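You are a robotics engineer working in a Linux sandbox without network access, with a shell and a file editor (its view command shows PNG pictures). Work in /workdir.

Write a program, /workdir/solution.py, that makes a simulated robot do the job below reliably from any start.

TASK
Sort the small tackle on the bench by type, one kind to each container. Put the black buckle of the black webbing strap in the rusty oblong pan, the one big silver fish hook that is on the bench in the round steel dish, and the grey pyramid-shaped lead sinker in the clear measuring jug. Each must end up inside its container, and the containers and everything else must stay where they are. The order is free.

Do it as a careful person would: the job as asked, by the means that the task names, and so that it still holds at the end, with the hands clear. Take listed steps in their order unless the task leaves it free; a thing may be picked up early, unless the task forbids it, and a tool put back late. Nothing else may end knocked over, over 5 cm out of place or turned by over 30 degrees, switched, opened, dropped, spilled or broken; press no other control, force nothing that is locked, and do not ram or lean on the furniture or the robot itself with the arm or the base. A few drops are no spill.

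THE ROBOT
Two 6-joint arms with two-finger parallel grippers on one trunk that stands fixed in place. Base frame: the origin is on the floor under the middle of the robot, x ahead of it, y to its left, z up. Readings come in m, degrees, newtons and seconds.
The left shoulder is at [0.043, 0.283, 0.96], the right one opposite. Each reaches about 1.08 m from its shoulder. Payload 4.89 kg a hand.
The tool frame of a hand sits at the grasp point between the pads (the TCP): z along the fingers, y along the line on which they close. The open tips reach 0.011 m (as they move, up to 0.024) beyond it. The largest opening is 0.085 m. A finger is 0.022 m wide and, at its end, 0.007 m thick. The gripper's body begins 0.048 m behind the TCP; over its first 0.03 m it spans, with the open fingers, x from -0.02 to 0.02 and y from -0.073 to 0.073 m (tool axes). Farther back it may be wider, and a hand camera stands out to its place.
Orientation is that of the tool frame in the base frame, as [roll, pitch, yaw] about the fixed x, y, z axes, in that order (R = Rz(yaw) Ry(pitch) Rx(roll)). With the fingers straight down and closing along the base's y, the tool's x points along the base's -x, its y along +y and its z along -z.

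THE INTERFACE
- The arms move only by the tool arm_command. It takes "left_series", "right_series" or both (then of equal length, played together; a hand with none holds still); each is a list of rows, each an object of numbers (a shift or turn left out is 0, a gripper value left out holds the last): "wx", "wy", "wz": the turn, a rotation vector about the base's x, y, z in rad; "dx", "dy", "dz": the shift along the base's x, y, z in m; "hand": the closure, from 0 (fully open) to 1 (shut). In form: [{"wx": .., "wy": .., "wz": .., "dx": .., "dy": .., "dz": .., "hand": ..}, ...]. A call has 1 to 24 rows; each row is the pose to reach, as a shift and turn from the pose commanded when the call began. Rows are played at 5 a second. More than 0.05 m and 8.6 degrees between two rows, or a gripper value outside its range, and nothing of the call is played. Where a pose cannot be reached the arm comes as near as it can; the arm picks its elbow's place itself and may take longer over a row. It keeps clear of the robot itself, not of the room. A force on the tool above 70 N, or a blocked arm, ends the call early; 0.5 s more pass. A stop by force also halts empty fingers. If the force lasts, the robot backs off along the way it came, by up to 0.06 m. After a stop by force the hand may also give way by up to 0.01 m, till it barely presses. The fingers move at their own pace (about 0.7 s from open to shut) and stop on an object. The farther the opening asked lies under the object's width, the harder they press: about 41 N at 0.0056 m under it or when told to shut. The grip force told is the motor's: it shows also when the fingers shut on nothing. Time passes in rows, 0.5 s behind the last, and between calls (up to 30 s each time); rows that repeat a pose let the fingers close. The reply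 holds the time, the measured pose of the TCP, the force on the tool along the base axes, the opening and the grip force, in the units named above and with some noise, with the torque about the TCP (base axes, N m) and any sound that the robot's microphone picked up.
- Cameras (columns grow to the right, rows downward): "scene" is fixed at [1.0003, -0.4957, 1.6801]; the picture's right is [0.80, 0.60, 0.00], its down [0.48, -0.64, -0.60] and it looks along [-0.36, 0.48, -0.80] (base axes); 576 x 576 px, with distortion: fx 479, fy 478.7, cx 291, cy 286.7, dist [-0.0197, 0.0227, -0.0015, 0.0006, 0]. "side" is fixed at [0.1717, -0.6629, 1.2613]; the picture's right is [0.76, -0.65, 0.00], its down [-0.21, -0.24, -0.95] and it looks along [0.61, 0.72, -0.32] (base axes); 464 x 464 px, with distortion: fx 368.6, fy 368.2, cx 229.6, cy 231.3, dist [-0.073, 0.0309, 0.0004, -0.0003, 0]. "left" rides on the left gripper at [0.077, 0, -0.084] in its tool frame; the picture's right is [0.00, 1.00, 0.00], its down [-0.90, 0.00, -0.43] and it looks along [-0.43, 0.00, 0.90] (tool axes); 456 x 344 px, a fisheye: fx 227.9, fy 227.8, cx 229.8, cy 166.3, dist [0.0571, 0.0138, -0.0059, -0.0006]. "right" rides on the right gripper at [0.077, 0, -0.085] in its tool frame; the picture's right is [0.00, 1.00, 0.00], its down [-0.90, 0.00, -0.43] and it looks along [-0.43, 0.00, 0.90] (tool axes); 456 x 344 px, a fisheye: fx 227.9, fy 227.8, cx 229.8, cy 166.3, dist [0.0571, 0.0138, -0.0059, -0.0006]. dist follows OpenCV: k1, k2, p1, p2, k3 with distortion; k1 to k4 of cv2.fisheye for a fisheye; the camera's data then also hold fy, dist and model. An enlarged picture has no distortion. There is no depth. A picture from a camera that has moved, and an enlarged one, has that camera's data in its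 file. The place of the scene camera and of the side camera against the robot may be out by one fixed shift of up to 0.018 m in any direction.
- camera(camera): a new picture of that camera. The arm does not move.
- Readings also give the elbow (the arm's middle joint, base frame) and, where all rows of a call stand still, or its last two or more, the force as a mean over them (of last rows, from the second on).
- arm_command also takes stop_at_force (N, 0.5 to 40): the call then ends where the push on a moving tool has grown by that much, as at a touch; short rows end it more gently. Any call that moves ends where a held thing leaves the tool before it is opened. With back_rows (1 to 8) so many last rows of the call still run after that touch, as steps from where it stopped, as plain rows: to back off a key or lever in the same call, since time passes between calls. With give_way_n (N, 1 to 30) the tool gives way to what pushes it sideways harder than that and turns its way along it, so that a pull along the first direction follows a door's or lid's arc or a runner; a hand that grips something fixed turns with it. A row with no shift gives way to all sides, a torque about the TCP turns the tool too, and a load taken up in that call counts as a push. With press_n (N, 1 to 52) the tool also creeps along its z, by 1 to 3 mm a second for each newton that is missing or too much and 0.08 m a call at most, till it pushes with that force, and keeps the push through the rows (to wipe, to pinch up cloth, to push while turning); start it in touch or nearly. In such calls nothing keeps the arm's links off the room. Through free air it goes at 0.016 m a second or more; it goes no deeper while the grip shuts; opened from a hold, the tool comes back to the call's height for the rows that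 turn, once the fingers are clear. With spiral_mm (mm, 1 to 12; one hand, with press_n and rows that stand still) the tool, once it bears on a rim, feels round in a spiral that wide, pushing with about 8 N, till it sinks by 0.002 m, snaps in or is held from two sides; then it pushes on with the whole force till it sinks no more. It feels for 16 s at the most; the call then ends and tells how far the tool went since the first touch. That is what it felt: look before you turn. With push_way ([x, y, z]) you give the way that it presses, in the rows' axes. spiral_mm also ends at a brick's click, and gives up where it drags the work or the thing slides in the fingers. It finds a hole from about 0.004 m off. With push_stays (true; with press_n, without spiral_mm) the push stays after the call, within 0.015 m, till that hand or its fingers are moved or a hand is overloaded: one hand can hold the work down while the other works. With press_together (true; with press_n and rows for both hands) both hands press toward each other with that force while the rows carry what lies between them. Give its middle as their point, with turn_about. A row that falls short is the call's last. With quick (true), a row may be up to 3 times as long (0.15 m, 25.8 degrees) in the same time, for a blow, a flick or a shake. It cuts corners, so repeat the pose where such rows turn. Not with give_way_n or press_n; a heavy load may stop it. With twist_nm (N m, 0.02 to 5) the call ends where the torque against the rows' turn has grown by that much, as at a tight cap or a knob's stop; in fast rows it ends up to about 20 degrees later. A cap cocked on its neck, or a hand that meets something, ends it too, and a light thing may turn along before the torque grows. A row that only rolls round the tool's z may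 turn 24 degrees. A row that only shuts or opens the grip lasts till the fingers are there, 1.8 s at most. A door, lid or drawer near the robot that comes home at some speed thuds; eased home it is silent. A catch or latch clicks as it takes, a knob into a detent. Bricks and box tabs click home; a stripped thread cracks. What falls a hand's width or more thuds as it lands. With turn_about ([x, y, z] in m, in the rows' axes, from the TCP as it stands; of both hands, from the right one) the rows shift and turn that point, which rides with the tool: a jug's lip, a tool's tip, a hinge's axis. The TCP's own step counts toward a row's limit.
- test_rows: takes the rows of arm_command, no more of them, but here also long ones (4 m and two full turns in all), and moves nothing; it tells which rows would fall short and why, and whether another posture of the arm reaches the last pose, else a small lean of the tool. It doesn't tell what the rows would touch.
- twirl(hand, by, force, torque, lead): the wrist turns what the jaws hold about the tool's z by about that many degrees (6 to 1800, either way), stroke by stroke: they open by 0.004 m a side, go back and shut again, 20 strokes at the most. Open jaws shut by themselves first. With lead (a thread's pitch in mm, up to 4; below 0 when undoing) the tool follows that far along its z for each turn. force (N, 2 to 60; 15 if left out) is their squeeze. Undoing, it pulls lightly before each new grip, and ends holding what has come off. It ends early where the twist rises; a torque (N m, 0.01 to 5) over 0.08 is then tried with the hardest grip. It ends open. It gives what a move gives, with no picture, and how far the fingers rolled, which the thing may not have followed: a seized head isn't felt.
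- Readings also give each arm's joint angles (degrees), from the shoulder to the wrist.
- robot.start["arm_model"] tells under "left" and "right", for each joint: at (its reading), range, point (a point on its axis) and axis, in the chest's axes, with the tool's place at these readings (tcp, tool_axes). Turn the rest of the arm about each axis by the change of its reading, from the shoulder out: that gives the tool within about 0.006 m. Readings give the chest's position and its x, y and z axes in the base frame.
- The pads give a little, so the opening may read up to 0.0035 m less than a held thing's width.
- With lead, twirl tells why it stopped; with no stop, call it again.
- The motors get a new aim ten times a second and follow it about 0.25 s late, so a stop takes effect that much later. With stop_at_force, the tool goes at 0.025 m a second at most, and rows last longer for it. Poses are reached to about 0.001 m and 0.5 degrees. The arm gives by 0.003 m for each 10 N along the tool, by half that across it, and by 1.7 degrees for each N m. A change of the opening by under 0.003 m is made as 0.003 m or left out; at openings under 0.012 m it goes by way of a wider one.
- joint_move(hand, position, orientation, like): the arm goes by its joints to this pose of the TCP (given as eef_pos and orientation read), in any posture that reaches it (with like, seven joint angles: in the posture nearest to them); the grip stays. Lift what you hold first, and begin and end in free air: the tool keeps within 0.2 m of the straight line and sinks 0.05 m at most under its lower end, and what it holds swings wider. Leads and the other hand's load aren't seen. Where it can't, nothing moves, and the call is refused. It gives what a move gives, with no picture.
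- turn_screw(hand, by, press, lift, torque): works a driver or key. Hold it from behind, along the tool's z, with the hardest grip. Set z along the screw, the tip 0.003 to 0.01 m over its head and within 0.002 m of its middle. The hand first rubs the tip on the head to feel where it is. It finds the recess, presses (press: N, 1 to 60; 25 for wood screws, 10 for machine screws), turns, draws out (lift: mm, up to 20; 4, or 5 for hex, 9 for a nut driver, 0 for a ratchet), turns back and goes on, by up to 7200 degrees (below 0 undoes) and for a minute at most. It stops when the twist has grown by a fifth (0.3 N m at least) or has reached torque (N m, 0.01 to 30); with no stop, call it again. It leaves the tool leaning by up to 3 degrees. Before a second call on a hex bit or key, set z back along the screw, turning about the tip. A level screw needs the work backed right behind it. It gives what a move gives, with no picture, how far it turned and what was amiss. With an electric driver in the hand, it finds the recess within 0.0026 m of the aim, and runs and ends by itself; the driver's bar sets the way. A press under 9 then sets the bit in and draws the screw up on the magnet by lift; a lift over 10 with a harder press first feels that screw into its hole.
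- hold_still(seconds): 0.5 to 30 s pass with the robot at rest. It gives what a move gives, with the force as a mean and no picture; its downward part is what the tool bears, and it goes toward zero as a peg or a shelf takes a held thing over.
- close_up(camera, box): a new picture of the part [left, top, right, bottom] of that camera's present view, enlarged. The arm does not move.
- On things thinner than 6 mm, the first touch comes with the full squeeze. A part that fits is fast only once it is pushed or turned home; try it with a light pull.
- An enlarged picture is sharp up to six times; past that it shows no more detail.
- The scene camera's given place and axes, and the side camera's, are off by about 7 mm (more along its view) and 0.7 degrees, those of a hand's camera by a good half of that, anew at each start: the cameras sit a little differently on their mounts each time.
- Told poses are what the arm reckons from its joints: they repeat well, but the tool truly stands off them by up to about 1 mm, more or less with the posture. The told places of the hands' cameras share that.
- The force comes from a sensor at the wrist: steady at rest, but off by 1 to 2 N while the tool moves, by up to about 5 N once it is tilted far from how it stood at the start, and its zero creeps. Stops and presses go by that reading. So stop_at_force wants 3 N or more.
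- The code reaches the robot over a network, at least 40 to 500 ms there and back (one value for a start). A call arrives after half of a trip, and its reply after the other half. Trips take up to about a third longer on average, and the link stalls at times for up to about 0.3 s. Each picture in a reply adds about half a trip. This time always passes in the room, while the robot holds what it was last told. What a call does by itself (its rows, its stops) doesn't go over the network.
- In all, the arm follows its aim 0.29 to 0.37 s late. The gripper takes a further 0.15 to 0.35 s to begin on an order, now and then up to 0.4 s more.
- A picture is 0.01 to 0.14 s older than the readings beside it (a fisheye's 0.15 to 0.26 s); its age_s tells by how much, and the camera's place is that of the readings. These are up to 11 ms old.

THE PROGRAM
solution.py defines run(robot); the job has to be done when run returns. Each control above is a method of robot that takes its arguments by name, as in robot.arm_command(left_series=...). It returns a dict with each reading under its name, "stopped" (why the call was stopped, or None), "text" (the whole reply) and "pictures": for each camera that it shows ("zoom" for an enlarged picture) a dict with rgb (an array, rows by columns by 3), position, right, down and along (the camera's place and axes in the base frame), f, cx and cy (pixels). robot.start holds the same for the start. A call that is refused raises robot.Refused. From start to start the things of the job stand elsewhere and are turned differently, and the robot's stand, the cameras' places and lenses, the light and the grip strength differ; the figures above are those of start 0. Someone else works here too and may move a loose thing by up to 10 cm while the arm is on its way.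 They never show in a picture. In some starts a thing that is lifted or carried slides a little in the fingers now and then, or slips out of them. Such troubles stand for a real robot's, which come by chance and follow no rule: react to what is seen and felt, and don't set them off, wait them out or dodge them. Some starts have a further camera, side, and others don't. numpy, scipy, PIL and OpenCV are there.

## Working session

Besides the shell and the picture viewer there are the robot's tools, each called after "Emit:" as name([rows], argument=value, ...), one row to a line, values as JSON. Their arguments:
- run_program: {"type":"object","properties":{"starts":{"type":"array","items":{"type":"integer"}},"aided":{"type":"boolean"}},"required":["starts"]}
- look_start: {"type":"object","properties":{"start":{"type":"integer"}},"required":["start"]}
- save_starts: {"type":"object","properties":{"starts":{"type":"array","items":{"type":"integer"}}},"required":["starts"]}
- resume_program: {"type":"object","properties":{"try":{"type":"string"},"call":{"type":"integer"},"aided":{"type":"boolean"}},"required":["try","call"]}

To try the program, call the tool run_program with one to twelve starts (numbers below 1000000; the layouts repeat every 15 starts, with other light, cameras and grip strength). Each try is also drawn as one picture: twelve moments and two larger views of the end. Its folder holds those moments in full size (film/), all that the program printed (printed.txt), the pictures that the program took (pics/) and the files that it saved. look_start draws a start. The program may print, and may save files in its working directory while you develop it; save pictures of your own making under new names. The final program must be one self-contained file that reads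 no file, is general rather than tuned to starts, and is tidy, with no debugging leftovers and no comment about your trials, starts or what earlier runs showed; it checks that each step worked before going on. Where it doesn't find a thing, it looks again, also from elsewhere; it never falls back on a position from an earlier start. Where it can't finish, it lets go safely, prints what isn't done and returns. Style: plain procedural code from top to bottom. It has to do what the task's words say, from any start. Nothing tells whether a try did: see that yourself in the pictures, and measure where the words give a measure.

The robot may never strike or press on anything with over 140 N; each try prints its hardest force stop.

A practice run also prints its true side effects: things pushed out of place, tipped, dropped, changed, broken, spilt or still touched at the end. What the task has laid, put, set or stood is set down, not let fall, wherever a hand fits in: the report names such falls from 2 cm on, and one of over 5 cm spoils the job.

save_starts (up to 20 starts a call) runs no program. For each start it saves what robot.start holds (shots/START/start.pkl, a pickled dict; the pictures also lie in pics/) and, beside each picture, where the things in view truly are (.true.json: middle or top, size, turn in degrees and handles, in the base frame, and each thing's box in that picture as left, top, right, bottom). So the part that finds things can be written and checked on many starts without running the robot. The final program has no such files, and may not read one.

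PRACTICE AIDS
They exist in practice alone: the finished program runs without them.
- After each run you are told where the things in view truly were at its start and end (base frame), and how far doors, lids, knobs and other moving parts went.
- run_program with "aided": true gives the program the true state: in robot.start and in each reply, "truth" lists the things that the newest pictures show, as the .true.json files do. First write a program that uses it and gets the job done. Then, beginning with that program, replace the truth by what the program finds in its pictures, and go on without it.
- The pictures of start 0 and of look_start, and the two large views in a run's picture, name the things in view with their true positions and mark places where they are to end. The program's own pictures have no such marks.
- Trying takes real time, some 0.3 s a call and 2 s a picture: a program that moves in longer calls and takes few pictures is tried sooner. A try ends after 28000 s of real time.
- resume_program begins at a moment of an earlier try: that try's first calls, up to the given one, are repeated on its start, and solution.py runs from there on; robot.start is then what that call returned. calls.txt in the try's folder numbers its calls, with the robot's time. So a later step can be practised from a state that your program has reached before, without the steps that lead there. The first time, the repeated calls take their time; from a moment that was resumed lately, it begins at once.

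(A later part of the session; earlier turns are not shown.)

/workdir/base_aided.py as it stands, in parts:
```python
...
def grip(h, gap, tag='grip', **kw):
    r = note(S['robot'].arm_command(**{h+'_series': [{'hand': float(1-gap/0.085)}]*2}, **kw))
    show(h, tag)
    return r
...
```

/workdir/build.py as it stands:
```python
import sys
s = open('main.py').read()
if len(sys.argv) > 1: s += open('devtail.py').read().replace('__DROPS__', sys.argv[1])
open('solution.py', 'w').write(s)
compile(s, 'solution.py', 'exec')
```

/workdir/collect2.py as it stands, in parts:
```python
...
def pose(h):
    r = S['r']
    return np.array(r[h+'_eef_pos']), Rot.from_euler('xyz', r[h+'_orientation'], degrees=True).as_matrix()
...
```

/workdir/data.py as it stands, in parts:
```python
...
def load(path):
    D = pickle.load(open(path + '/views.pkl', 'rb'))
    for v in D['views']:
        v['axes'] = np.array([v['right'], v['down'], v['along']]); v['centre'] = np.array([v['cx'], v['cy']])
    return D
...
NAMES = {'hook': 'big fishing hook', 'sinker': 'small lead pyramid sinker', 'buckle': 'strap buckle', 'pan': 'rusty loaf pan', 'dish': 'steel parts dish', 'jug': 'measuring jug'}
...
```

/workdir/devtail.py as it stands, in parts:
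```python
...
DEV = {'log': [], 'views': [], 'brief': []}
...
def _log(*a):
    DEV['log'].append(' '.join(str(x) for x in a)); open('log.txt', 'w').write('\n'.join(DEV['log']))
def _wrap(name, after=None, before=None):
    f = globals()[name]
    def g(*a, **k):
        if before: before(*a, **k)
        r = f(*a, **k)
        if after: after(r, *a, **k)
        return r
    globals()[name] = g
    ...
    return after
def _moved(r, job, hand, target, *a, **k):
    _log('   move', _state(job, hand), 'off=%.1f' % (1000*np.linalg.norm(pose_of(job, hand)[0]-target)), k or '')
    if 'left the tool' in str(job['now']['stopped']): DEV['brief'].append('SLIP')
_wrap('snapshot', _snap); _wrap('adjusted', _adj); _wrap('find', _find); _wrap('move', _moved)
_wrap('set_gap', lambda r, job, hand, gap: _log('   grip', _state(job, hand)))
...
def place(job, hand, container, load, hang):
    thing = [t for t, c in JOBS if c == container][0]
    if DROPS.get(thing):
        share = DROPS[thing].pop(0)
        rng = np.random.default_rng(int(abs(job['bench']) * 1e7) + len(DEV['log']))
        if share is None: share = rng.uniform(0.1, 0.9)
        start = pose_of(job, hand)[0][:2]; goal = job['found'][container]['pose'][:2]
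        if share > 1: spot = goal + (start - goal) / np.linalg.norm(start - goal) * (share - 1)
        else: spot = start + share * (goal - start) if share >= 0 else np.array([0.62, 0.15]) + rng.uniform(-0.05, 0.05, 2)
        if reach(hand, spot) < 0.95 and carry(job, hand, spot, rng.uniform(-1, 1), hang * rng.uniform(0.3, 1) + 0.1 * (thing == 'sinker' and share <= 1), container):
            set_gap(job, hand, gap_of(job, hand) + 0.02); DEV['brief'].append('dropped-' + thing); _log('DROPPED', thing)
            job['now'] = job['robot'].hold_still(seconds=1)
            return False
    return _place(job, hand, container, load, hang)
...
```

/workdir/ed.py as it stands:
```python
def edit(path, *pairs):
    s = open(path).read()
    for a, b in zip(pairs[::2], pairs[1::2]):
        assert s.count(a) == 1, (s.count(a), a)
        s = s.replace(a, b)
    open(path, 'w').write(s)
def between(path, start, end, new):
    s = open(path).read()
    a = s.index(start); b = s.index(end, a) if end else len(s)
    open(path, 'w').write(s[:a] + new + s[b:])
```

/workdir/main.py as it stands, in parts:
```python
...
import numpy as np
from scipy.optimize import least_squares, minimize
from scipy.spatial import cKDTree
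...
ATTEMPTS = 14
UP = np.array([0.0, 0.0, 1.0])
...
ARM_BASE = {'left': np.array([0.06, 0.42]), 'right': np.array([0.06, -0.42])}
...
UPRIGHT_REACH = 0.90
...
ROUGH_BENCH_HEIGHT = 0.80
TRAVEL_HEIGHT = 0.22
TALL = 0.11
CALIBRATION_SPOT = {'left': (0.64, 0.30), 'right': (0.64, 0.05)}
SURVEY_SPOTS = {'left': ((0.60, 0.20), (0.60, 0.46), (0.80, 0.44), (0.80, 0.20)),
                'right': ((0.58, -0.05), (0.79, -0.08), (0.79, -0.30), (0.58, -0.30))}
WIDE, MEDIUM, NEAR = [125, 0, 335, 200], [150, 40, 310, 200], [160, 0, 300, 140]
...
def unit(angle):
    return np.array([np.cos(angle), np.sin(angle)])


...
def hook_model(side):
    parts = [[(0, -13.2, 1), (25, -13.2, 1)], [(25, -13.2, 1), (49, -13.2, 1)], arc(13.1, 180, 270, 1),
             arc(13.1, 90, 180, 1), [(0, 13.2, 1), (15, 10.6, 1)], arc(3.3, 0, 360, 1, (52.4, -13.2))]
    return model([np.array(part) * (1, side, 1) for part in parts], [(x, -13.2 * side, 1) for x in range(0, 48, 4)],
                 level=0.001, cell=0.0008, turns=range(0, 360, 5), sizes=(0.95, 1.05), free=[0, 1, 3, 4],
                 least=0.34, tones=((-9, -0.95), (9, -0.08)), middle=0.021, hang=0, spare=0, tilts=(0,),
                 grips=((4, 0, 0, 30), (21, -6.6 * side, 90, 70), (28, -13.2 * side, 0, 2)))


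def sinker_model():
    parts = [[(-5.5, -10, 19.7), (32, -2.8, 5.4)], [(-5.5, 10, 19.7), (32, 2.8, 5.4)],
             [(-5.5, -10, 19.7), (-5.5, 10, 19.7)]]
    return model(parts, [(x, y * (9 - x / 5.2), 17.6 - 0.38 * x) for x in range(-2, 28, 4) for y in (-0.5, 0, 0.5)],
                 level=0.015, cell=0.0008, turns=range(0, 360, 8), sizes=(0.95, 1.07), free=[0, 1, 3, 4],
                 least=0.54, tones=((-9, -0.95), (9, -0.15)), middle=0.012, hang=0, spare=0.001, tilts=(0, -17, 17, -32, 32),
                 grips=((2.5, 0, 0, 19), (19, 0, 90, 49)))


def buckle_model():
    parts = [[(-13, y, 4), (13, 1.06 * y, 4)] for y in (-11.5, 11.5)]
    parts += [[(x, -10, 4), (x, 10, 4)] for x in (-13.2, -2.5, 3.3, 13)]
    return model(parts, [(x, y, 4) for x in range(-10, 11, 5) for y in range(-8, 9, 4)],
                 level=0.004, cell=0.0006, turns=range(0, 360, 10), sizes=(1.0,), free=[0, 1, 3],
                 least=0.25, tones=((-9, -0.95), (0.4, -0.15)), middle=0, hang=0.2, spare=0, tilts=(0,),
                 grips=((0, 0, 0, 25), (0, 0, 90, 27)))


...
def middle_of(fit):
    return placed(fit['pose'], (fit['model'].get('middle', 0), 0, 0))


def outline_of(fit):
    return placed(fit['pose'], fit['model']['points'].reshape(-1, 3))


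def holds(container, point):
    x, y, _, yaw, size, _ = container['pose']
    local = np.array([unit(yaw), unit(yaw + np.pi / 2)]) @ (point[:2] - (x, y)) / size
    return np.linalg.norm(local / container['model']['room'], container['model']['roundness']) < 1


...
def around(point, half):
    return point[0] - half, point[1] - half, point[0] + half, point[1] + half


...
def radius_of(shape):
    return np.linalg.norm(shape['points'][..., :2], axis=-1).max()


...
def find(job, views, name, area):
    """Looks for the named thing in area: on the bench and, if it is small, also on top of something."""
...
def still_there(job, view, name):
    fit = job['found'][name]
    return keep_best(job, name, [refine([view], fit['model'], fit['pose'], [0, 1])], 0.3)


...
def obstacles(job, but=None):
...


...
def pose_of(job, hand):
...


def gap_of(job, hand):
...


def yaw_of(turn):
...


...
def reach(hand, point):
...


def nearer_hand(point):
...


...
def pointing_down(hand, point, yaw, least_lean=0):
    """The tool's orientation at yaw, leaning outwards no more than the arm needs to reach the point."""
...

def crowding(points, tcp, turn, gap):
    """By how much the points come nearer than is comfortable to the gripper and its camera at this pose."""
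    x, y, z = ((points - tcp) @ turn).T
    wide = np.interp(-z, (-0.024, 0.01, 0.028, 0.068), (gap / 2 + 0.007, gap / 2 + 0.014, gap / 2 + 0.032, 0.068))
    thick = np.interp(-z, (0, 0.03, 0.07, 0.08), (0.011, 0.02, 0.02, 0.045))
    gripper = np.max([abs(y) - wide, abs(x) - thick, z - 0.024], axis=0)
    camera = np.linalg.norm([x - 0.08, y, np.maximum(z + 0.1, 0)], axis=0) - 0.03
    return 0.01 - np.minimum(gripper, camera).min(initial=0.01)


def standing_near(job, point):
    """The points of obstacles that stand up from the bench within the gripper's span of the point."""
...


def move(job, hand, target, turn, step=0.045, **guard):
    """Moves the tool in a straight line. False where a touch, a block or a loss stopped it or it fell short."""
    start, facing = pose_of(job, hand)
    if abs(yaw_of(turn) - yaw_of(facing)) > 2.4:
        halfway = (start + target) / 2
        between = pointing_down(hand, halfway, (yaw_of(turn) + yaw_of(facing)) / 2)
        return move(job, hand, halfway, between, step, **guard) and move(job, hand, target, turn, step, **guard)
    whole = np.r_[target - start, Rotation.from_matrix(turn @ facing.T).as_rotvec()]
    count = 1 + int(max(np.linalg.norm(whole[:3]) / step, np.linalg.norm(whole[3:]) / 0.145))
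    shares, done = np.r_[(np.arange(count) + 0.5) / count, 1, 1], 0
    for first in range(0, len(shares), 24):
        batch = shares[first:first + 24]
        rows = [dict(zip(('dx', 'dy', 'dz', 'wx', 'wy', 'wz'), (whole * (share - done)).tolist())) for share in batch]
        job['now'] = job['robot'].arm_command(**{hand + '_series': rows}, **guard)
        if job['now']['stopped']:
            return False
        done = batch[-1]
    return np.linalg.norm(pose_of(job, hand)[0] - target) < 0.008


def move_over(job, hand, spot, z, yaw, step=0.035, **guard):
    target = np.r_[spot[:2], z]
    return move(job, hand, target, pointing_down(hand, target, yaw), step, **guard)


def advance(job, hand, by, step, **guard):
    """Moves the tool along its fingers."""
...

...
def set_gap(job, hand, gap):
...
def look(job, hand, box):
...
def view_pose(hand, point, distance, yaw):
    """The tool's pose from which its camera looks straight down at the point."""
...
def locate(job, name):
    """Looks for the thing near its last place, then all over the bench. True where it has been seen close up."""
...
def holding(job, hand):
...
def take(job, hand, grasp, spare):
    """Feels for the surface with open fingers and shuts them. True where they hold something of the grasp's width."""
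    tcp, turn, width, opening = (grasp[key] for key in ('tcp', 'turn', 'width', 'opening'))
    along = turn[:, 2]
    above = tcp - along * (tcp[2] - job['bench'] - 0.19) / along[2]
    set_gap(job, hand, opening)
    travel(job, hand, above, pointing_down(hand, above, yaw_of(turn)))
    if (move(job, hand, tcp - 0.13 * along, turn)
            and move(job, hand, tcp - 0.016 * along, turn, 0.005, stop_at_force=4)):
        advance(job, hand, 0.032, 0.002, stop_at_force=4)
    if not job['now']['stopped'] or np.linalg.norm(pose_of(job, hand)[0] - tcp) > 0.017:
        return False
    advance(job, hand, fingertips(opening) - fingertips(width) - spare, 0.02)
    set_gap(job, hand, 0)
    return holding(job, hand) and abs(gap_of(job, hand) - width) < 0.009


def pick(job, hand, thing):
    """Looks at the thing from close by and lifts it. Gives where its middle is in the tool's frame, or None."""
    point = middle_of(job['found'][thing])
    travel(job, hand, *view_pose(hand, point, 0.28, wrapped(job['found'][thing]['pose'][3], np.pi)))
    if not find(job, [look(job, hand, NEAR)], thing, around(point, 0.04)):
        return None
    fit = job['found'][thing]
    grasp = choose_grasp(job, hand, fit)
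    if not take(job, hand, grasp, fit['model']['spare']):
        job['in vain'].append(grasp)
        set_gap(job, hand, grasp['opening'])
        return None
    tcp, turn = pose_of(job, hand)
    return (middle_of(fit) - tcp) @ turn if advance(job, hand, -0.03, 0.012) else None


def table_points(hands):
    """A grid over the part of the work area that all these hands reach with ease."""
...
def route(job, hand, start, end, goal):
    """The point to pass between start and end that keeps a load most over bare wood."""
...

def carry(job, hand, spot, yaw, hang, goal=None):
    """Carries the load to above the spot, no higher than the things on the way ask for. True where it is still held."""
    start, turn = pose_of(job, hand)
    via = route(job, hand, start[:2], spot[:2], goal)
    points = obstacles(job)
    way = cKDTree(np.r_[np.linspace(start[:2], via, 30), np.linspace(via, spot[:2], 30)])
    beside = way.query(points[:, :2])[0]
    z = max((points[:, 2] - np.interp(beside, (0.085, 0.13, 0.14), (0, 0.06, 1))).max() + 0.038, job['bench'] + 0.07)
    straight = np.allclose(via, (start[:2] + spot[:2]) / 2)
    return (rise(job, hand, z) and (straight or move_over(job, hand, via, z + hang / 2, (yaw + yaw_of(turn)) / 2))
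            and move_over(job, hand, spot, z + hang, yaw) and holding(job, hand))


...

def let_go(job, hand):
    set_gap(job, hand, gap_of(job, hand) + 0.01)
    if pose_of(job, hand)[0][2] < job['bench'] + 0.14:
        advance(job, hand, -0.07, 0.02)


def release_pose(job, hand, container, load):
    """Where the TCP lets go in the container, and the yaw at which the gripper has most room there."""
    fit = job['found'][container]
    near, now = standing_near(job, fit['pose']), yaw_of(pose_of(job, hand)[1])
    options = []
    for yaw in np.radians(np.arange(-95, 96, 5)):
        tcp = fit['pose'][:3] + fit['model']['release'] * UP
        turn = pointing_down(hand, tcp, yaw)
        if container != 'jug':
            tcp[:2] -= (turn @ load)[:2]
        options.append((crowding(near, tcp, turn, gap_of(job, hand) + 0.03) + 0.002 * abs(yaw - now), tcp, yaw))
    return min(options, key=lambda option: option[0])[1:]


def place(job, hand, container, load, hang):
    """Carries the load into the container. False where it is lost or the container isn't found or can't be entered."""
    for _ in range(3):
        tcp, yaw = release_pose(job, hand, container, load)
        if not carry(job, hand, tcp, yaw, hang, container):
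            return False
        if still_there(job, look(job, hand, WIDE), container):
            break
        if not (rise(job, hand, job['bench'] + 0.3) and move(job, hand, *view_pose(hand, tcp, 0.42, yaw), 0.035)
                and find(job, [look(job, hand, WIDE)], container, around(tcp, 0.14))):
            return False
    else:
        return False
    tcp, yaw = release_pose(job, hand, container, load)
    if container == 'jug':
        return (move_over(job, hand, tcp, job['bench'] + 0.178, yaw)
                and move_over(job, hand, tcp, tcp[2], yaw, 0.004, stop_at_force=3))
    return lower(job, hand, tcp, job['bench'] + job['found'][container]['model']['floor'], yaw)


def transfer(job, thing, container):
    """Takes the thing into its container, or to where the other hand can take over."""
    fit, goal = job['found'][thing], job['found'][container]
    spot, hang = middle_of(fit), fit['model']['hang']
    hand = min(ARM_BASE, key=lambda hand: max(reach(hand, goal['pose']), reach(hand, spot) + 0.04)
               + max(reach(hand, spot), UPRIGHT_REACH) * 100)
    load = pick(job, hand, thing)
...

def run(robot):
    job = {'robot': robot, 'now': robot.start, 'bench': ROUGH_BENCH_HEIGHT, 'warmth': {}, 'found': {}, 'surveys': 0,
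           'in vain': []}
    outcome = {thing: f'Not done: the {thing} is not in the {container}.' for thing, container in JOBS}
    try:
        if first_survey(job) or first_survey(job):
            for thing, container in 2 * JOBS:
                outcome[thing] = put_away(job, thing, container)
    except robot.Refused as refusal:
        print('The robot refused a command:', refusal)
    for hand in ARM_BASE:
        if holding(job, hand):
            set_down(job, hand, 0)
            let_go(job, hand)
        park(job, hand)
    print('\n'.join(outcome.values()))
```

```bash
cd /workdir && grep "FIND sinker" runs/009_start23/log.txt | cut -c1-150; grep "FIND pan" runs/009_start25/log.txt | cut -c1-170; for r in 22 24 25 26 27 28 29; do echo $r; grep -m3 "FIND sinker" runs/009_start$r/log.txt | cut -c1-130 | head -2; done | head -0; python - <<'E'
import data, numpy as np
for p in data.RUNS:
    D = data.load(p)
    for k, n in data.NAMES.items():
        c0 = np.array(D['T0'][n]['centre'][:2])
        for i, v in enumerate(D['views']):
            T = {t['name']: t for t in v['truth']}
            if n in T and np.linalg.norm(np.array(T[n]['centre'][:2]) - c0) > 0.02:
                if 'after' not in v['tag'] and i < 22 and not any(data.NAMES[dict(hook='dish',sinker='jug',buckle='pan').get(k,k)] == w['tag'] for w in D['views'][:i] if k in ('hook','sinker','buckle')) or k in ('jug','pan','dish'): print(p, k, i, v['tag'], np.round(np.array(T[n]['centre'][:2]) - c0, 3))
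                break
E
```

```text
FIND sinker [3, 4, 5, 6, 10, 11, 12, 13] [ 0.36 -0.5   1.04  0.64] [0.7457 0.236  0.     5.9098 1.0597 1.    ] m0.74 [0.82 0.8  0.73] [ 0.06 -0.47]
FIND sinker [15] [0.72 0.19 0.8  0.27] [0.7459 0.236  0.     5.91   1.0578 1.    ] m0.76 [0.81 0.8  0.76] [ 0.22 -0.47]
FIND sinker [16] [0.72 0.19 0.8  0.27] [0.7456 0.2359 0.     5.9095 1.0599 1.    ] m0.76 [0.82 0.79 0.76] [ 0.21 -0.47]
FIND sinker [18] [ 0.57 -0.26  0.65 -0.18] [ 0.5971 -0.2208  0.      0.0024  1.0604  1.    ] m0.76 [0.81 0.81 0.76] [ 0.34 -0.43]
FIND sinker [19] [ 0.57 -0.26  0.65 -0.18] [ 0.5968 -0.2209  0.      0.0021  1.0651  1.    ] m0.76 [0.81 0.81 0.76] [ 0.35 -0.43]
FIND sinker [22] [ 0.8  -0.38  0.88 -0.3 ] [ 0.8371 -0.3297  0.      2.3777  1.055   1.    ] m0.74 [0.78 0.76 0.74] [ 0.66 -0.41]
FIND sinker [36] [ 0.79 -0.36  0.87 -0.28] False
FIND sinker [37] [ 0.7  -0.45  0.96 -0.19] [ 0.8377 -0.3303  0.      2.38    1.0547  1.    ] m0.76 [0.78 0.78 0.76] [ 0.49 -0.41]
FIND pan [3, 4, 5, 6, 10, 11, 12, 13] [ 0.36 -0.5   1.04  0.64] [ 0.5806 -0.2577  0.      2.063   0.9782  1.0309] m0.54 [0.59 0.68 0.52 0.74] [-0.87 -0.14]
FIND pan [26] [ 0.45 -0.39  0.71 -0.13] [ 0.5773 -0.2588  0.      2.0604  0.9807  1.0951] m0.53 [0.63 0.63 0.57 0.69] [-0.81 -0.13]
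FIND pan [29] [0] [ 0.5771 -0.2592  0.      2.0604  0.9807  1.0951] m0.49 [0.6  0.54 0.57 0.58] [-0.8  -0.14]
FIND pan [30] [ 0.45 -0.39  0.71 -0.13] [ 0.5775 -0.259   0.      2.0611  0.9817  1.0931] m0.52 [0.62 0.64 0.56 0.69] [-0.82 -0.13]
FIND pan [36] [ 0.45 -0.39  0.71 -0.13] False
FIND pan [37] [ 0.45 -0.39  0.71 -0.13] [ 0.578  -0.2592  0.      2.0603  0.9804  1.0952] m0.53 [0.62 0.63 0.58 0.7 ] [-0.83 -0.13]
runs/005_start0 sinker 17 measuring jug carrying [ 0.308 -0.26 ]
runs/005_start1 sinker 17 measuring jug carrying [ 0.251 -0.222]
runs/005_start2 sinker 17 measuring jug inside [-0.088 -0.149]
runs/005_start3 sinker 17 measuring jug inside [-0.007 -0.245]
runs/005_start3 dish 49 big fishing hook held [-0.026  0.008]
runs/006_start9 jug 27 measuring jug carrying [ 0.061 -0.047]
```

```bash
cd /workdir && for r in 25 26 27; do grep -B4 -A2 "PLACE.*jug" runs/009_start$r/log.txt | cut -c1-200; echo; done; grep -B3 -A3 "left the tool" runs/009_start25/log.txt runs/009_start24/log.txt -h | cut -c1-200
```

```text
  picture 17
FIND jug [17] [0] [ 0.795  -0.3122  0.      5.9583  0.9946  1.    ] m0.61 [0.2  0.69 0.6 ] [ 0.18 -0.23]
   move right t=130.2 p=[ 0.7949 -0.3125  0.1781] o=[-180.0, -0.1, -94.6] F=[-0.1, 0.8, -0.3] gap=0.0199 gf=72.1 stop=None off=0.3 
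   move right t=134.9 p=[ 0.7956 -0.312   0.1086] o=[179.9, -0.1, -95.1] F=[-0.1, 0.6, 0.0] gap=0.0199 gf=73.0 stop=None off=0.8 {'stop_at_force': 3}
PLACE ['right', 'jug'] True
   grip right t=136.3 p=[ 0.7956 -0.312   0.1087] o=[180.0, -0.1, -95.1] F=[-0.2, 0.7, 0.4] gap=0.0304 gf=0.0 stop=None
   move right t=138.2 p=[ 0.7952 -0.3119  0.179 ] o=[179.9, -0.1, -95.1] F=[0.0, 0.5, -0.5] gap=0.0304 gf=0.0 stop=None off=0.5 

  picture 17
FIND jug [17] [0] [ 0.787  -0.3292  0.      2.6269  0.9972  1.    ] m0.56 [0.68 0.52 0.54] [ 0.17 -0.25]
   move right t=131.5 p=[ 0.7867 -0.3288  0.1776] o=[-180.0, -0.3, -160.3] F=[0.0, -0.1, -0.5] gap=0.0204 gf=30.4 stop=None off=0.7 
   move right t=136.3 p=[ 0.7874 -0.3291  0.109 ] o=[179.8, 0.2, -159.8] F=[0.0, 0.0, -0.3] gap=0.0204 gf=29.7 stop=None off=0.4 {'stop_at_force': 3}
PLACE ['right', 'jug'] True
   grip right t=137.7 p=[ 0.7874 -0.3291  0.109 ] o=[179.8, 0.2, -159.8] F=[-0.2, 0.0, 0.5] gap=0.03 gf=0.0 stop=None
   move right t=139.7 p=[ 0.7872 -0.3295  0.1791] o=[179.8, 0.1, -159.8] F=[-0.2, 0.0, -0.5] gap=0.03 gf=0.1 stop=None off=0.1 

  picture 17
FIND jug [17] [0] [ 0.8561 -0.2339  0.      1.9745  1.0044  1.    ] m0.60 [0.64 0.61 0.59] [ 0.08 -0.24]
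   move right t=140.1 p=[ 0.8555 -0.2341  0.1784] o=[179.6, 0.3, 134.9] F=[0.1, 1.5, -0.5] gap=0.0216 gf=73.0 stop=None off=0.7 
   move right t=145.0 p=[ 0.8567 -0.2341  0.1088] o=[-179.9, 0.2, 134.9] F=[0.2, 1.5, -0.9] gap=0.0216 gf=72.3 stop=None off=0.7 {'stop_at_force': 3}
PLACE ['right', 'jug'] True
   grip right t=146.5 p=[ 0.8566 -0.2341  0.1091] o=[180.0, -0.3, 134.9] F=[-0.2, 1.7, -0.1] gap=0.0317 gf=0.0 stop=None
   move right t=148.6 p=[ 0.8571 -0.2348  0.1789] o=[180.0, -0.4, 134.9] F=[0.3, 1.1, -0.4] gap=0.0317 gf=0.1 stop=None off=0.5 

FIND dish [23] [0] [0.7813 0.2483 0.     0.     0.9719 1.    ] m0.77 [0.78 0.84 0.77] [ 0.86 -0.42]
   move left t=187.6 p=[0.7843 0.2649 0.1236] o=[179.9, 0.3, -100.2] F=[0.0, 0.1, 0.9] gap=0.0301 gf=72.8 stop=None off=0.8 
   move left t=191.1 p=[0.7851 0.266  0.0636] o=[179.7, -0.2, -100.2] F=[-1.0, 0.0, 0.8] gap=0.0 gf=43.5 stop=None off=0.8 {'stop_at_force': 4}
   move left t=191.6 p=[0.7851 0.266  0.0637] o=[179.7, -0.2, -100.2] F=[-0.7, 0.1, 0.4] gap=0.0 gf=55.2 stop=stopped in row 1 (left hand): the held thing left the tool; the commanded pose is now the 
LOWER ['left'] False
PLACE ['left', 'dish'] False
   grip left t=192.9 p=[0.7851 0.2659 0.0637] o=[179.7, -0.2, -100.2] F=[-1.0, 0.1, 0.6] gap=0.0101 gf=0.0 stop=None
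--
   move right t=137.1 p=[0.4513 0.2683 0.0231] o=[179.9, 0.1, -166.4] F=[0.0, 0.0, 0.4] gap=0.0403 gf=0.1 stop=stopped in row 11 (right hand): the force on the tool changed by as much as was asked; th
   move right t=138.9 p=[0.4512 0.2683 0.0259] o=[179.9, 0.1, -166.4] F=[0.0, -0.5, -0.3] gap=0.0403 gf=0.1 stop=None off=0.1 
   grip right t=140.9 p=[0.4512 0.2683 0.026 ] o=[179.9, 0.1, -166.4] F=[0.0, -0.5, -0.3] gap=0.0203 gf=50.1 stop=None
   move right t=143.1 p=[0.4511 0.2682 0.056 ] o=[179.9, 0.1, -166.4] F=[0.5, -0.4, -0.3] gap=0.0 gf=34.1 stop=stopped in row 5 (right hand): the held thing left the tool; the commanded pose is now th
PICK ['right', 'sinker'] None
   grip right t=144.9 p=[0.4511 0.2682 0.056 ] o=[179.9, 0.1, -166.4] F=[0.5, -0.2, -0.2] gap=0.0101 gf=0.1 stop=None
   move right t=147.3 p=[0.4508 0.268  0.1262] o=[179.9, 0.1, -166.4] F=[0.2, -0.4, -0.7] gap=0.0101 gf=0.0 stop=None off=0.3 
```

```bash
cd /workdir && python - <<'E'
import re
for r in ('010_start29','010_start21'):
    L=open(f'runs/{r}/log.txt').read().split('\n')
    for i,l in enumerate(L):
        if l.startswith('TAKE') and 'shank' not in l:
            g=lambda s:(re.search(r'p=\[(.*?)\]',s).group(1).split()[2], re.search(r'F=\[(.*?)\]',s).group(1).split(',')[2])
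            print(l, g(L[i-3]), g(L[i-2]), g(L[i-1]), re.search(r'p=\[(.*?)\]',L[i-1]).group(1), re.search(r'o=\[(.*?)\]',L[i-1]).group(1))
E
grep -n "arm_command" runs/010_start29/calls.txt | sed -n 20,24p | cut -c1-400
```

```text
TAKE gentle True 0.0316 ('0.021', ' 0.3') ('0.024', ' 0.3') ('0.024', ' -0.3') 0.685 0.22  0.024 -179.7, -0.3, -166.6
TAKE full True 0.0316 ('0.021', ' 1.0') ('0.024', ' -0.7') ('0.024', ' 0.0') 0.565 0.582 0.024 180.0, 0.3, 155.8
TAKE gentle True 0.0316 ('0.021', ' 0.0') ('0.023', ' -0.4') ('0.024', ' -0.5') 0.561 0.52  0.024 -179.9, 0.0, 155.6
TAKE full True 0.032 ('0.021', ' 0.5') ('0.024', ' 0.0') ('0.024', ' 0.6') 0.522 0.535 0.024 180.0, 0.3, 131.4
TAKE gentle True 0.0316 ('0.021', ' 0.7') ('0.024', ' -0.4') ('0.024', ' -0.4') 0.561 0.521 0.024 -179.9, -0.3, 131.5
TAKE full False 0.0 ('0.021', ' 0.2') ('0.024', ' -0.1') ('0.029', ' 3.5') 0.546 0.478 0.029 179.7, -0.2, -153.1
TAKE gentle True 0.0316 ('0.021', ' 0.7') ('0.024', ' 0.0') ('0.024', ' 0.1') 0.538 0.49  0.024 -179.9, 0.1, -149.7
TAKE full True 0.0316 ('0.022', ' 0.7') ('0.024', ' -0.3') ('0.024', ' -0.7') 0.539 0.556 0.024 -179.7, 0.1, -168.9
TAKE gentle True 0.0316 ('0.021', ' 0.6') ('0.024', ' -0.1') ('0.024', ' 0.6') 0.56  0.52  0.024 179.9, 0.3, -168.3
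TAKE full False 0.0 ('0.021', ' 0.1') ('0.025', ' -0.8') ('0.028', ' 10.5') 0.534 0.527 0.028 179.8, -0.1, -166.4
TAKE gentle True 0.0316 ('0.018', ' 1.6') ('0.023', ' -0.5') ('0.023', ' -0.1') 0.487 0.033 0.023 -179.9, -0.1, 162.3
TAKE full True 0.0319 ('0.02', ' 1.4') ('0.023', ' -0.5') ('0.023', ' 0.5') 0.636 0.415 0.023 -179.9, 0.0, 150.3
TAKE gentle True 0.0319 ('0.021', ' 0.8') ('0.023', ' 0.1') ('0.023', ' 0.3') 0.62  0.44  0.023 180.0, -0.2, 150.9
TAKE full True 0.0319 ('0.021', ' 0.8') ('0.023', ' 0.1') ('0.024', ' -0.1') 0.687 0.493 0.024 179.7, 0.3, 104.3
TAKE gentle True 0.0319 ('0.02', ' 0.8') ('0.023', ' -0.1') ('0.023', ' 0.5') 0.645 0.586 0.023 179.9, -0.1, 94.5
TAKE full True 0.0319 ('0.021', ' 0.2') ('0.023', ' -0.2') ('0.023', ' -0.1') 0.602 0.509 0.023 179.9, -0.2, 107.4
TAKE gentle True 0.0319 ('0.021', ' 0.5') ('0.023', ' -0.3') ('0.023', ' 0.3') 0.621 0.439 0.023 180.0, 0.0, 107.3
TAKE full True 0.0319 ('0.02', ' 0.5') ('0.023', ' -0.5') ('0.023', ' 0.1') 0.625 0.468 0.023 180.0, -0.2, 106.9
TAKE gentle True 0.0319 ('0.02', ' 0.5') ('0.023', ' -0.3') ('0.023', ' -0.2') 0.621 0.44  0.023 -179.9, 0.2, 108.2
TAKE full True 0.0319 ('0.02', ' 0.2') ('0.023', ' -0.3') ('0.023', ' 0.3') 0.6   0.461 0.023 180.0, 0.1, 105.6
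33:33 57.8 s arm_command
35:35 90.6 s arm_command
36:36 94.3 s arm_command
38:38 97.2 s arm_command
39:39 99.1 s arm_command
```

```bash
cd /workdir && cat > e2.py <<'E'
from ed import *
edit('main.py',
 "middle=0.021, hang=0, spare=0,", "middle=0.021, spare=-0.0012,",
 "(28, -13.2 * side, 0, 2)", "(28, -13.2 * side, 0, 4)",
 "middle=0.012, hang=0, spare=0.001,", "middle=0.012, spare=0.001,",
 "middle=0, hang=0.2, spare=0,", "middle=0, spare=-0.001,",
 "from scipy.optimize import", "from scipy.ndimage import maximum_filter1d\nfrom scipy.optimize import",
 "TRAVEL_HEIGHT = 0.22\n", "TRAVEL_HEIGHT = 0.22\nCARRY_HEIGHT = 0.07\nOVER_RIM = 0.038\n",
 """def crowding(points, tcp, turn, gap):
    \"\"\"By how much the points come nearer than is comfortable to the gripper and its camera at this pose.\"\"\"
""", """def crowding(points, tcp, turn, gap, span=0):
    \"\"\"By how much the points come nearer than is comfortable to the gripper, its camera and a load of this span.\"\"\"
""",
 "abs(x) - thick, z - 0.024]", "abs(x) - np.maximum(thick, span), z - 0.024]",
)
between('main.py', 'def move(job', 'def move_over(', '''def follow(job, hand, poses, step, **guard):
    """Moves the tool through the poses in straight lines. False where it is stopped on the way or falls short."""
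    path = [pose_of(job, hand)]
    for (start, facing), (target, turn) in zip(path + poses, poses):
        swing = Rotation.from_matrix(turn @ facing.T).as_rotvec()
        count = 1 + int(max(np.linalg.norm(target - start) / step, np.linalg.norm(swing) / 0.125))
        path += [(start + share * (target - start), Rotation.from_rotvec(share * swing).as_matrix() @ facing)
                 for share in (np.arange(count) + 0.5) / count]
    path += 2 * poses[-1:]
    for last in reversed(range(len(path) - 1, 0, -24)):
        (start, facing), *batch = path[max(last - 24, 0):last + 1]
        shifts = [np.r_[target - start, Rotation.from_matrix(turn @ facing.T).as_rotvec()] for target, turn in batch]
        rows = [dict(zip(('dx', 'dy', 'dz', 'wx', 'wy', 'wz'), shift.tolist())) for shift in shifts]
        job['now'] = job['robot'].arm_command(**{hand + '_series': rows}, **guard)
        if job['now']['stopped']:
            return False
    return np.linalg.norm(pose_of(job, hand)[0] - poses[-1][0]) < 0.008


def move(job, hand, target, turn, step=0.045, **guard):
    """Moves the tool straight to one pose, turning the way round that the wrist allows."""
    start, facing = pose_of(job, hand)
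    poses = [(target, turn)]
    if abs(yaw_of(turn) - yaw_of(facing)) > 2.4:
        halfway = (start + target) / 2
        poses.insert(0, (halfway, pointing_down(hand, halfway, (yaw_of(turn) + yaw_of(facing)) / 2)))
    return follow(job, hand, poses, step, **guard)


''')
edit('main.py', """    set_gap(job, hand, 0)
    return holding(job, hand) and abs(gap_of(job, hand) - width) < 0.009
""", """    set_gap(job, hand, width - 0.009)
    if not (holding(job, hand) and abs(gap_of(job, hand) - width) < 0.008):
        return False
    if width > 0.015:
        set_gap(job, hand, gap_of(job, hand) - 0.002)
    return holding(job, hand)
""",
 """\"\"\"Feels for the surface with open fingers and shuts them. True where they hold something of the grasp's width.\"\"\"""",
 """\"\"\"Feels for the surface with open fingers, shuts them and eases the grip. True where they hold the thing.\"\"\"""",
 """Looks at the thing from close by and lifts it.""", """Looks at the thing from close by and grips it.""",
 """    return (middle_of(fit) - tcp) @ turn if advance(job, hand, -0.03, 0.012) else None
""", """    return (middle_of(fit) - tcp) @ turn
""")
between('main.py', 'def carry(', 'def let_go(', '''def clear_height(job, hand, spot, yaw, span):
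    """The lowest height at which the hand and its load pass over the spot."""
    near = standing_near(job, spot)
    for z in job['bench'] + np.arange(CARRY_HEIGHT, TRAVEL_HEIGHT, 0.005):
        tcp = np.r_[spot[:2], z]
        if crowding(near, tcp - 0.004 * UP, pointing_down(hand, tcp, yaw), gap_of(job, hand) + 0.03, span + 0.01) <= 0:
            break
    return z


def carry(job, hand, spot, yaw, span, goal=None):
    """Carries the load to the spot, as low as the things on the way allow. True where it is still held there."""
    tcp, turn = pose_of(job, hand)
    start = tcp - 0.03 * turn[:, 2]
    corners = [start[:2], route(job, hand, start[:2], spot[:2], goal), spot[:2]]
    way = [point for a, b in zip(corners, corners[1:])
           for point in np.linspace(a, b, 1 + int(np.linalg.norm(b - a) / 0.034), endpoint=False)] + corners[2:]
    yaws = np.linspace(yaw_of(turn), yaw, len(way))
    lowest = [clear_height(job, hand, point, angle, span) for point, angle in zip(way, yaws)]
    heights = maximum_filter1d(lowest, 3)
    if goal:
        outline = outline_of(job['found'][goal])
        near = cKDTree(outline[:, :2]).query(way)[0] < 0.15
        heights[near] = np.maximum(heights[near], outline[:, 2].max() + OVER_RIM)
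    points = [*np.c_[way, heights], np.r_[spot[:2], max(spot[2], lowest[-1])]]
    poses = [(point, pointing_down(hand, point, angle)) for point, angle in zip(points, [*yaws, yaw])]
    return follow(job, hand, [(start, turn)] + poses, 0.035) and holding(job, hand)


def lower(job, hand, spot, surface, yaw):
    """Lowers the load until it bears on something. True where that was near the surface expected."""
    move_over(job, hand, spot, surface + 0.005, yaw, 0.0035, stop_at_force=3)
    return pose_of(job, hand)[0][2] < surface + 0.042


def set_down(job, hand, span):
    """Lays the load on the barest patch of the bench that both hands reach."""
    spots = table_points(ARM_BASE)
    spot = np.r_[spots[cKDTree(obstacles(job)[:, :2]).query(spots)[0].argmax()], job['bench']]
    if carry(job, hand, spot, 0, span):
        lower(job, hand, spot, job['bench'], 0)


''')
between('main.py', 'def release_pose(', 'def run(', '''def release_pose(job, hand, container, load):
    """Where the TCP lets go in the container, and the yaw at which the gripper has most room there."""
    fit = job['found'][container]
    start, facing = pose_of(job, hand)
    near, spot = standing_near(job, fit['pose']), fit['pose'][:3] + fit['model']['release'] * UP
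    if container == 'pan':
        # At the pan's far end the buckle draws most of its strap in after it.
        spot[:2] += 0.04 * unit(fit['pose'][3]) * np.sign(unit(fit['pose'][3]) @ (spot - start)[:2])
    options = []
    for yaw in np.radians(np.arange(-95, 96, 5)):
        turn = pointing_down(hand, spot, yaw)
        tcp = spot if container == 'jug' else spot - (turn @ load) * (1, 1, 0)
        cost = crowding(near, tcp, turn, gap_of(job, hand) + 0.03) + 0.002 * abs(yaw - yaw_of(facing))
        options.append((cost, tcp, yaw))
    return min(options, key=lambda option: option[0])[1:]


def enter_jug(job, hand, load, span):
    """Makes sure from above that the jug is there, and dips the load into it as deep as the hand fits."""
    for _ in range(3):
        tcp, yaw = release_pose(job, hand, 'jug', load)
        above = outline_of(job['found']['jug'])[:, 2].max() + OVER_RIM
        if not carry(job, hand, np.r_[tcp[:2], above], yaw, span, 'jug'):
            return False
        if still_there(job, look(job, hand, WIDE), 'jug'):
            tcp[:2] = job['found']['jug']['pose'][:2]
            return (move_over(job, hand, tcp, above - 0.005, yaw)
                    and move_over(job, hand, tcp, tcp[2], yaw, 0.004, stop_at_force=3))
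        if not (move(job, hand, *view_pose(hand, tcp * (1, 1, 0) + job['bench'] * UP, 0.42, yaw), 0.035)
                and find(job, [look(job, hand, WIDE)], 'jug', around(tcp, 0.14))):
            return False
    return False


def place(job, hand, container, load, span):
    """Carries the load into the container. False where it is lost on the way or the container can't be entered."""
    if container == 'jug':
        return enter_jug(job, hand, load, span)
    tcp, yaw = release_pose(job, hand, container, load)
    floor = job['bench'] + job['found'][container]['model']['floor']
    return carry(job, hand, tcp, yaw, span, container) and lower(job, hand, tcp, floor, yaw)


def transfer(job, thing, container):
    """Takes the thing into its container, or to where the other hand can take over. True where it was put in."""
    goal, spot = job['found'][container], middle_of(job['found'][thing])
    hand = min(ARM_BASE, key=lambda hand: max(reach(hand, goal['pose']), reach(hand, spot) + 0.04)
               + max(reach(hand, spot), UPRIGHT_REACH) * 100)
    load, arrived = pick(job, hand, thing), False
    if load is not None:
        fit = job['found'][thing]
        span = radius_of(fit['model'])
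        if hand == nearer_hand(goal['pose']) or reach(hand, goal['pose']) < goal['model']['reach']:
            arrived = place(job, hand, container, load, span)
        if not arrived and holding(job, hand):
            set_down(job, hand, span)
        tcp, turn = pose_of(job, hand)
        fit['pose'][:2] += (tcp + turn @ load - middle_of(fit))[:2]
    let_go(job, hand)
    return arrived


def put_away(job, thing, container):
    """Brings the thing into its container, and says how that ended."""
    misses = retakes = 0
    arrived = True
    for _ in range(ATTEMPTS):
        if not locate(job, container) and not locate(job, container):
            return f'Not done: the {container} for the {thing} is not found.'
        seen = locate(job, thing)
        if thing in job['found'] and holds(job['found'][container], middle_of(job['found'][thing])):
            if not seen:
                return f'The {thing} left the hand in the {container}; it is not made out there, nor anywhere else.'
            # A buckle that got away at the pan's rim has left its strap outside, and is drawn further in.
            if arrived or container != 'pan' or retakes == 3:
                return f'The {thing} lies in the {container}.'
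            retakes += 1
        if seen:
            arrived = transfer(job, thing, container)
        else:
            misses += 1
            if misses == 3:
                return f'Not done: the {thing} is not found.'
    return f'Not done: the {thing} could not be brought into the {container}.'


''')
edit('main.py', "set_down(job, hand, 0)", "set_down(job, hand, 0.05)")
edit('devtail.py', "def _moved(r, job, hand, target, *a, **k):\n", "def _moved(r, job, hand, poses, *a, **k):\n    target = poses[-1][0]\n    if len(poses) > 2: _log('   way', np.round([p[0][2] - job['bench'] for p in poses], 3))\n",
  "_wrap('move', _moved)", "_wrap('follow', _moved)",
  "carry(job, hand, spot, rng.uniform(-1, 1), hang * rng.uniform(0.3, 1) + 0.1 * (thing == 'sinker' and share <= 1), container)", "carry(job, hand, np.r_[spot, job['bench'] + (0.095 if thing == 'buckle' else 0.18 if thing == 'sinker' and share > 1 else 0)], rng.uniform(-1, 1), hang, container)",
  "set_gap(job, hand, gap_of(job, hand) + 0.02); DEV", "set_gap(job, hand, gap_of(job, hand) + 0.01); DEV")
E
python e2.py && python build.py '{}' && python -c "import main"
```

```text
(no output)
```

Emit:
run_program(starts=[28,29,30,31])

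```text
start 28: the program ran to its end; ended at 327 s after 139 calls; force stops 0; side effects: none; picture: runs/011_start28/film.png
truly, at the start (base frame, m): strap buckle middle [0.6, 0.089, 0.808], turned -25.0 degrees; rusty loaf pan middle [0.623, -0.188, 0.831], turned 57.0 degrees; big fishing hook middle [0.457, 0.27, 0.805], turned 104.0 degrees; steel parts dish middle [0.714, 0.313, 0.825], turned 26.0 degrees; small lead pyramid sinker middle [0.477, 0.122, 0.812], turned -86.0 degrees; measuring jug middle [0.857, -0.271, 0.875], turned -178.0 degrees; drive head switch middle [0.777, 0.428, 0.893], turned to -0.0 degrees (shut 0.0, open 48.0); speed dial middle [0.781, 0.496, 0.884], turned to 0.0 degrees (shut 0.0, open 240.0); black webbing strap middle [0.633, 0.083, 0.806], its own corners [[0.555, 0.119, 0.803], [0.548, 0.103, 0.803], [0.612, 0.074, 0.804], [0.621, 0.059, 0.804]], 88% lying open
truly, at the end (base frame, m): strap buckle middle [0.602, -0.222, 0.813], turned -29.0 degrees; rusty loaf pan middle [0.623, -0.188, 0.831], turned 57.0 degrees; big fishing hook middle [0.719, 0.319, 0.82], turned 112.0 degrees; steel parts dish middle [0.714, 0.313, 0.825], turned 26.0 degrees; small lead pyramid sinker middle [0.903, -0.284, 0.813], turned -103.0 degrees; measuring jug middle [0.858, -0.271, 0.875], turned -178.0 degrees
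truly, parts that move: drive head switch turns from 0 (shut) to 48 (open) degrees: -0 at the start, -0 to -0 on the way, -0 at the end; speed dial turns from 0 (shut) to 240 (open) degrees: 0 at the start, 0 to 0 on the way, 0 at the end; counter zero key slides from 0 (shut) to 2 (open) mm: -0 at the start, -0 to -0 on the way, -0 at the end; take-up switch turns from 0 (shut) to 48 (open) degrees: -0 at the start, -0 to -0 on the way, -0 at the end; tool drawer slides from 0 (shut) to 320 (open) mm: 0 at the start, 0 to 0 on the way, 0 at the end; power switch turns from 0 (shut) to 48 (open) degrees: -0 at the start, -0 to -0 on the way, -0 at the end; degreaser bottle trigger turns from 0 (shut) to 20 (open) degrees: -0 at the start, -0 to -0 on the way, -0 at the end; kitchen scale tare button slides from 0 (shut) to 2 (open) mm: -0 at the start, -0 to -0 on the way, -0 at the end
The sinker lies in the jug.
The hook lies in the dish.
The buckle lies in the pan.
no-sinker SLIP place-dish-failed cpu 42

start 29: the program ran to its end; ended at 311 s after 138 calls; force stops 0; side effects: none; picture: runs/011_start29/film.png
truly, at the start (base frame, m): strap buckle middle [0.507, 0.098, 0.8], turned -150.0 degrees; rusty loaf pan middle [0.562, -0.182, 0.822], turned 114.0 degrees; big fishing hook middle [0.703, 0.223, 0.797], turned 14.0 degrees; steel parts dish middle [0.864, 0.32, 0.816], turned 4.0 degrees; small lead pyramid sinker middle [0.461, 0.198, 0.804], turned -22.0 degrees; measuring jug middle [0.806, -0.226, 0.867], turned 179.0 degrees; black webbing strap middle [0.483, 0.075, 0.798], its own corners [[0.558, 0.117, 0.795], [0.549, 0.133, 0.795], [0.489, 0.097, 0.796], [0.471, 0.099, 0.796]], 88% lying open; drive head switch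 middle [0.761, 0.475, 0.885], turned to -0.0 degrees (shut 0.0, open 48.0)
truly, at the end (base frame, m): strap buckle middle [0.579, -0.218, 0.805], turned -157.0 degrees; rusty loaf pan middle [0.562, -0.182, 0.822], turned 114.0 degrees; big fishing hook middle [0.865, 0.318, 0.811], turned 15.0 degrees; steel parts dish middle [0.864, 0.32, 0.816], turned 4.0 degrees; small lead pyramid sinker middle [0.825, -0.212, 0.808], turned 29.0 degrees; measuring jug middle [0.807, -0.223, 0.867], turned -179.0 degrees
truly, parts that move: drive head switch turns from 0 (shut) to 48 (open) degrees: -0 at the start, -0 to -0 on the way, -0 at the end; counter zero key slides from 0 (shut) to 2 (open) mm: -0 at the start, -0 to -0 on the way, -0 at the end; speed dial turns from 0 (shut) to 240 (open) degrees: 0 at the start, 0 to 0 on the way, 0 at the end; take-up switch turns from 0 (shut) to 48 (open) degrees: -0 at the start, -0 to -0 on the way, -0 at the end; tool drawer slides from 0 (shut) to 320 (open) mm: 0 at the start, 0 to 0 on the way, 0 at the end; degreaser bottle trigger turns from 0 (shut) to 20 (open) degrees: -0 at the start, -0 to -0 on the way, -0 at the end; power switch turns from 0 (shut) to 48 (open) degrees: -0 at the start, -0 to -0 on the way, -0 at the end; kitchen scale tare button slides from 0 (shut) to 2 (open) mm: -0 at the start, -0 to -0 on the way, -0 at the end
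The sinker lies in the jug.
The hook lies in the dish.
The buckle lies in the pan.
 cpu 42

start 30: the program ran to its end; ended at 422 s after 181 calls; force stops 0; side effects: none; picture: runs/011_start30/film.png
truly, at the start (base frame, m): strap buckle middle [0.652, 0.255, 0.801], turned -46.0 degrees; rusty loaf pan middle [0.655, -0.231, 0.826], turned -175.0 degrees; big fishing hook middle [0.713, 0.153, 0.798], turned -143.0 degrees; steel parts dish middle [0.888, 0.227, 0.819], turned 180.0 degrees; small lead pyramid sinker middle [0.569, 0.031, 0.806], turned 6.0 degrees; measuring jug middle [0.889, -0.248, 0.869], turned -11.0 degrees; black webbing strap middle [0.68, 0.238, 0.8], its own corners [[0.621, 0.3, 0.797], [0.608, 0.287, 0.797], [0.657, 0.237, 0.798], [0.661, 0.219, 0.798]], 88% lying open
truly, at the end (base frame, m): strap buckle middle [0.615, -0.233, 0.807], turned -50.0 degrees; rusty loaf pan middle [0.655, -0.231, 0.826], turned -175.0 degrees; big fishing hook middle [0.887, 0.227, 0.813], turned -145.0 degrees; steel parts dish middle [0.888, 0.227, 0.819], turned 180.0 degrees; small lead pyramid sinker middle [0.89, -0.203, 0.824], turned 48.0 degrees; measuring jug middle [0.89, -0.242, 0.869], turned -11.0 degrees
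truly, parts that move: drive head switch turns from 0 (shut) to 48 (open) degrees: -0 at the start, -0 to -0 on the way, -0 at the end; speed dial turns from 0 (shut) to 240 (open) degrees: 0 at the start, 0 to 0 on the way, 0 at the end; counter zero key slides from 0 (shut) to 2 (open) mm: -0 at the start, -0 to -0 on the way, -0 at the end; tool drawer slides from 0 (shut) to 320 (open) mm: 0 at the start, 0 to 0 on the way, 0 at the end; take-up switch turns from 0 (shut) to 48 (open) degrees: -0 at the start, -0 to -0 on the way, -0 at the end; power switch turns from 0 (shut) to 48 (open) degrees: -0 at the start, -0 to -0 on the way, -0 at the end; kitchen scale tare button slides from 0 (shut) to 2 (open) mm: -0 at the start, -0 to -0 on the way, -0 at the end; degreaser bottle trigger turns from 0 (shut) to 20 (open) degrees: -0 at the start, -0 to -0 on the way, -0 at the end
The sinker left the hand in the jug; it is not made out there, nor anywhere else.
The hook lies in the dish.
The buckle lies in the pan.
no-sinker no-sinker no-sinker no-sinker no-sinker no-sinker no-sinker no-sinker cpu 62

start 31: the program ran to its end; ended at 300 s after 137 calls; force stops 0; side effects: none; picture: runs/011_start31/film.png
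truly, at the start (base frame, m): strap buckle middle [0.718, 0.26, 0.805], turned 66.0 degrees; rusty loaf pan middle [0.668, -0.157, 0.829], turned 132.0 degrees; big fishing hook middle [0.709, 0.481, 0.802], turned -166.0 degrees; steel parts dish middle [0.916, 0.357, 0.821], turned -88.0 degrees; small lead pyramid sinker middle [0.661, 0.047, 0.81], turned 119.0 degrees; measuring jug middle [0.892, -0.169, 0.873], turned 113.0 degrees
truly, at the end (base frame, m): strap buckle middle [0.694, -0.187, 0.809], turned 75.0 degrees; rusty loaf pan middle [0.668, -0.157, 0.829], turned 132.0 degrees; big fishing hook middle [0.915, 0.359, 0.816], turned 171.0 degrees; steel parts dish middle [0.916, 0.357, 0.821], turned -88.0 degrees; small lead pyramid sinker middle [0.887, -0.209, 0.811], turned -88.0 degrees; measuring jug middle [0.881, -0.174, 0.873], turned 111.0 degrees
truly, parts that move: drive head switch turns from 0 (shut) to 48 (open) degrees: -0 at the start, -0 to -0 on the way, -0 at the end; speed dial turns from 0 (shut) to 240 (open) degrees: 0 at the start, 0 to 0 on the way, 0 at the end; counter zero key slides from 0 (shut) to 2 (open) mm: -0 at the start, -0 to -0 on the way, -0 at the end; tool drawer slides from 0 (shut) to 320 (open) mm: 0 at the start, 0 to 0 on the way, 0 at the end; take-up switch turns from 0 (shut) to 48 (open) degrees: -0 at the start, -0 to -0 on the way, -0 at the end; power switch turns from 0 (shut) to 48 (open) degrees: -0 at the start, -0 to -0 on the way, -0 at the end; kitchen scale tare button slides from 0 (shut) to 2 (open) mm: -0 at the start, -0 to -0 on the way, -0 at the end; degreaser bottle trigger turns from 0 (shut) to 20 (open) degrees: -0 at the start, -0 to -0 on the way, -0 at the end
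The sinker lies in the jug.
The hook lies in the dish.
The buckle lies in the pan.
 cpu 42
```

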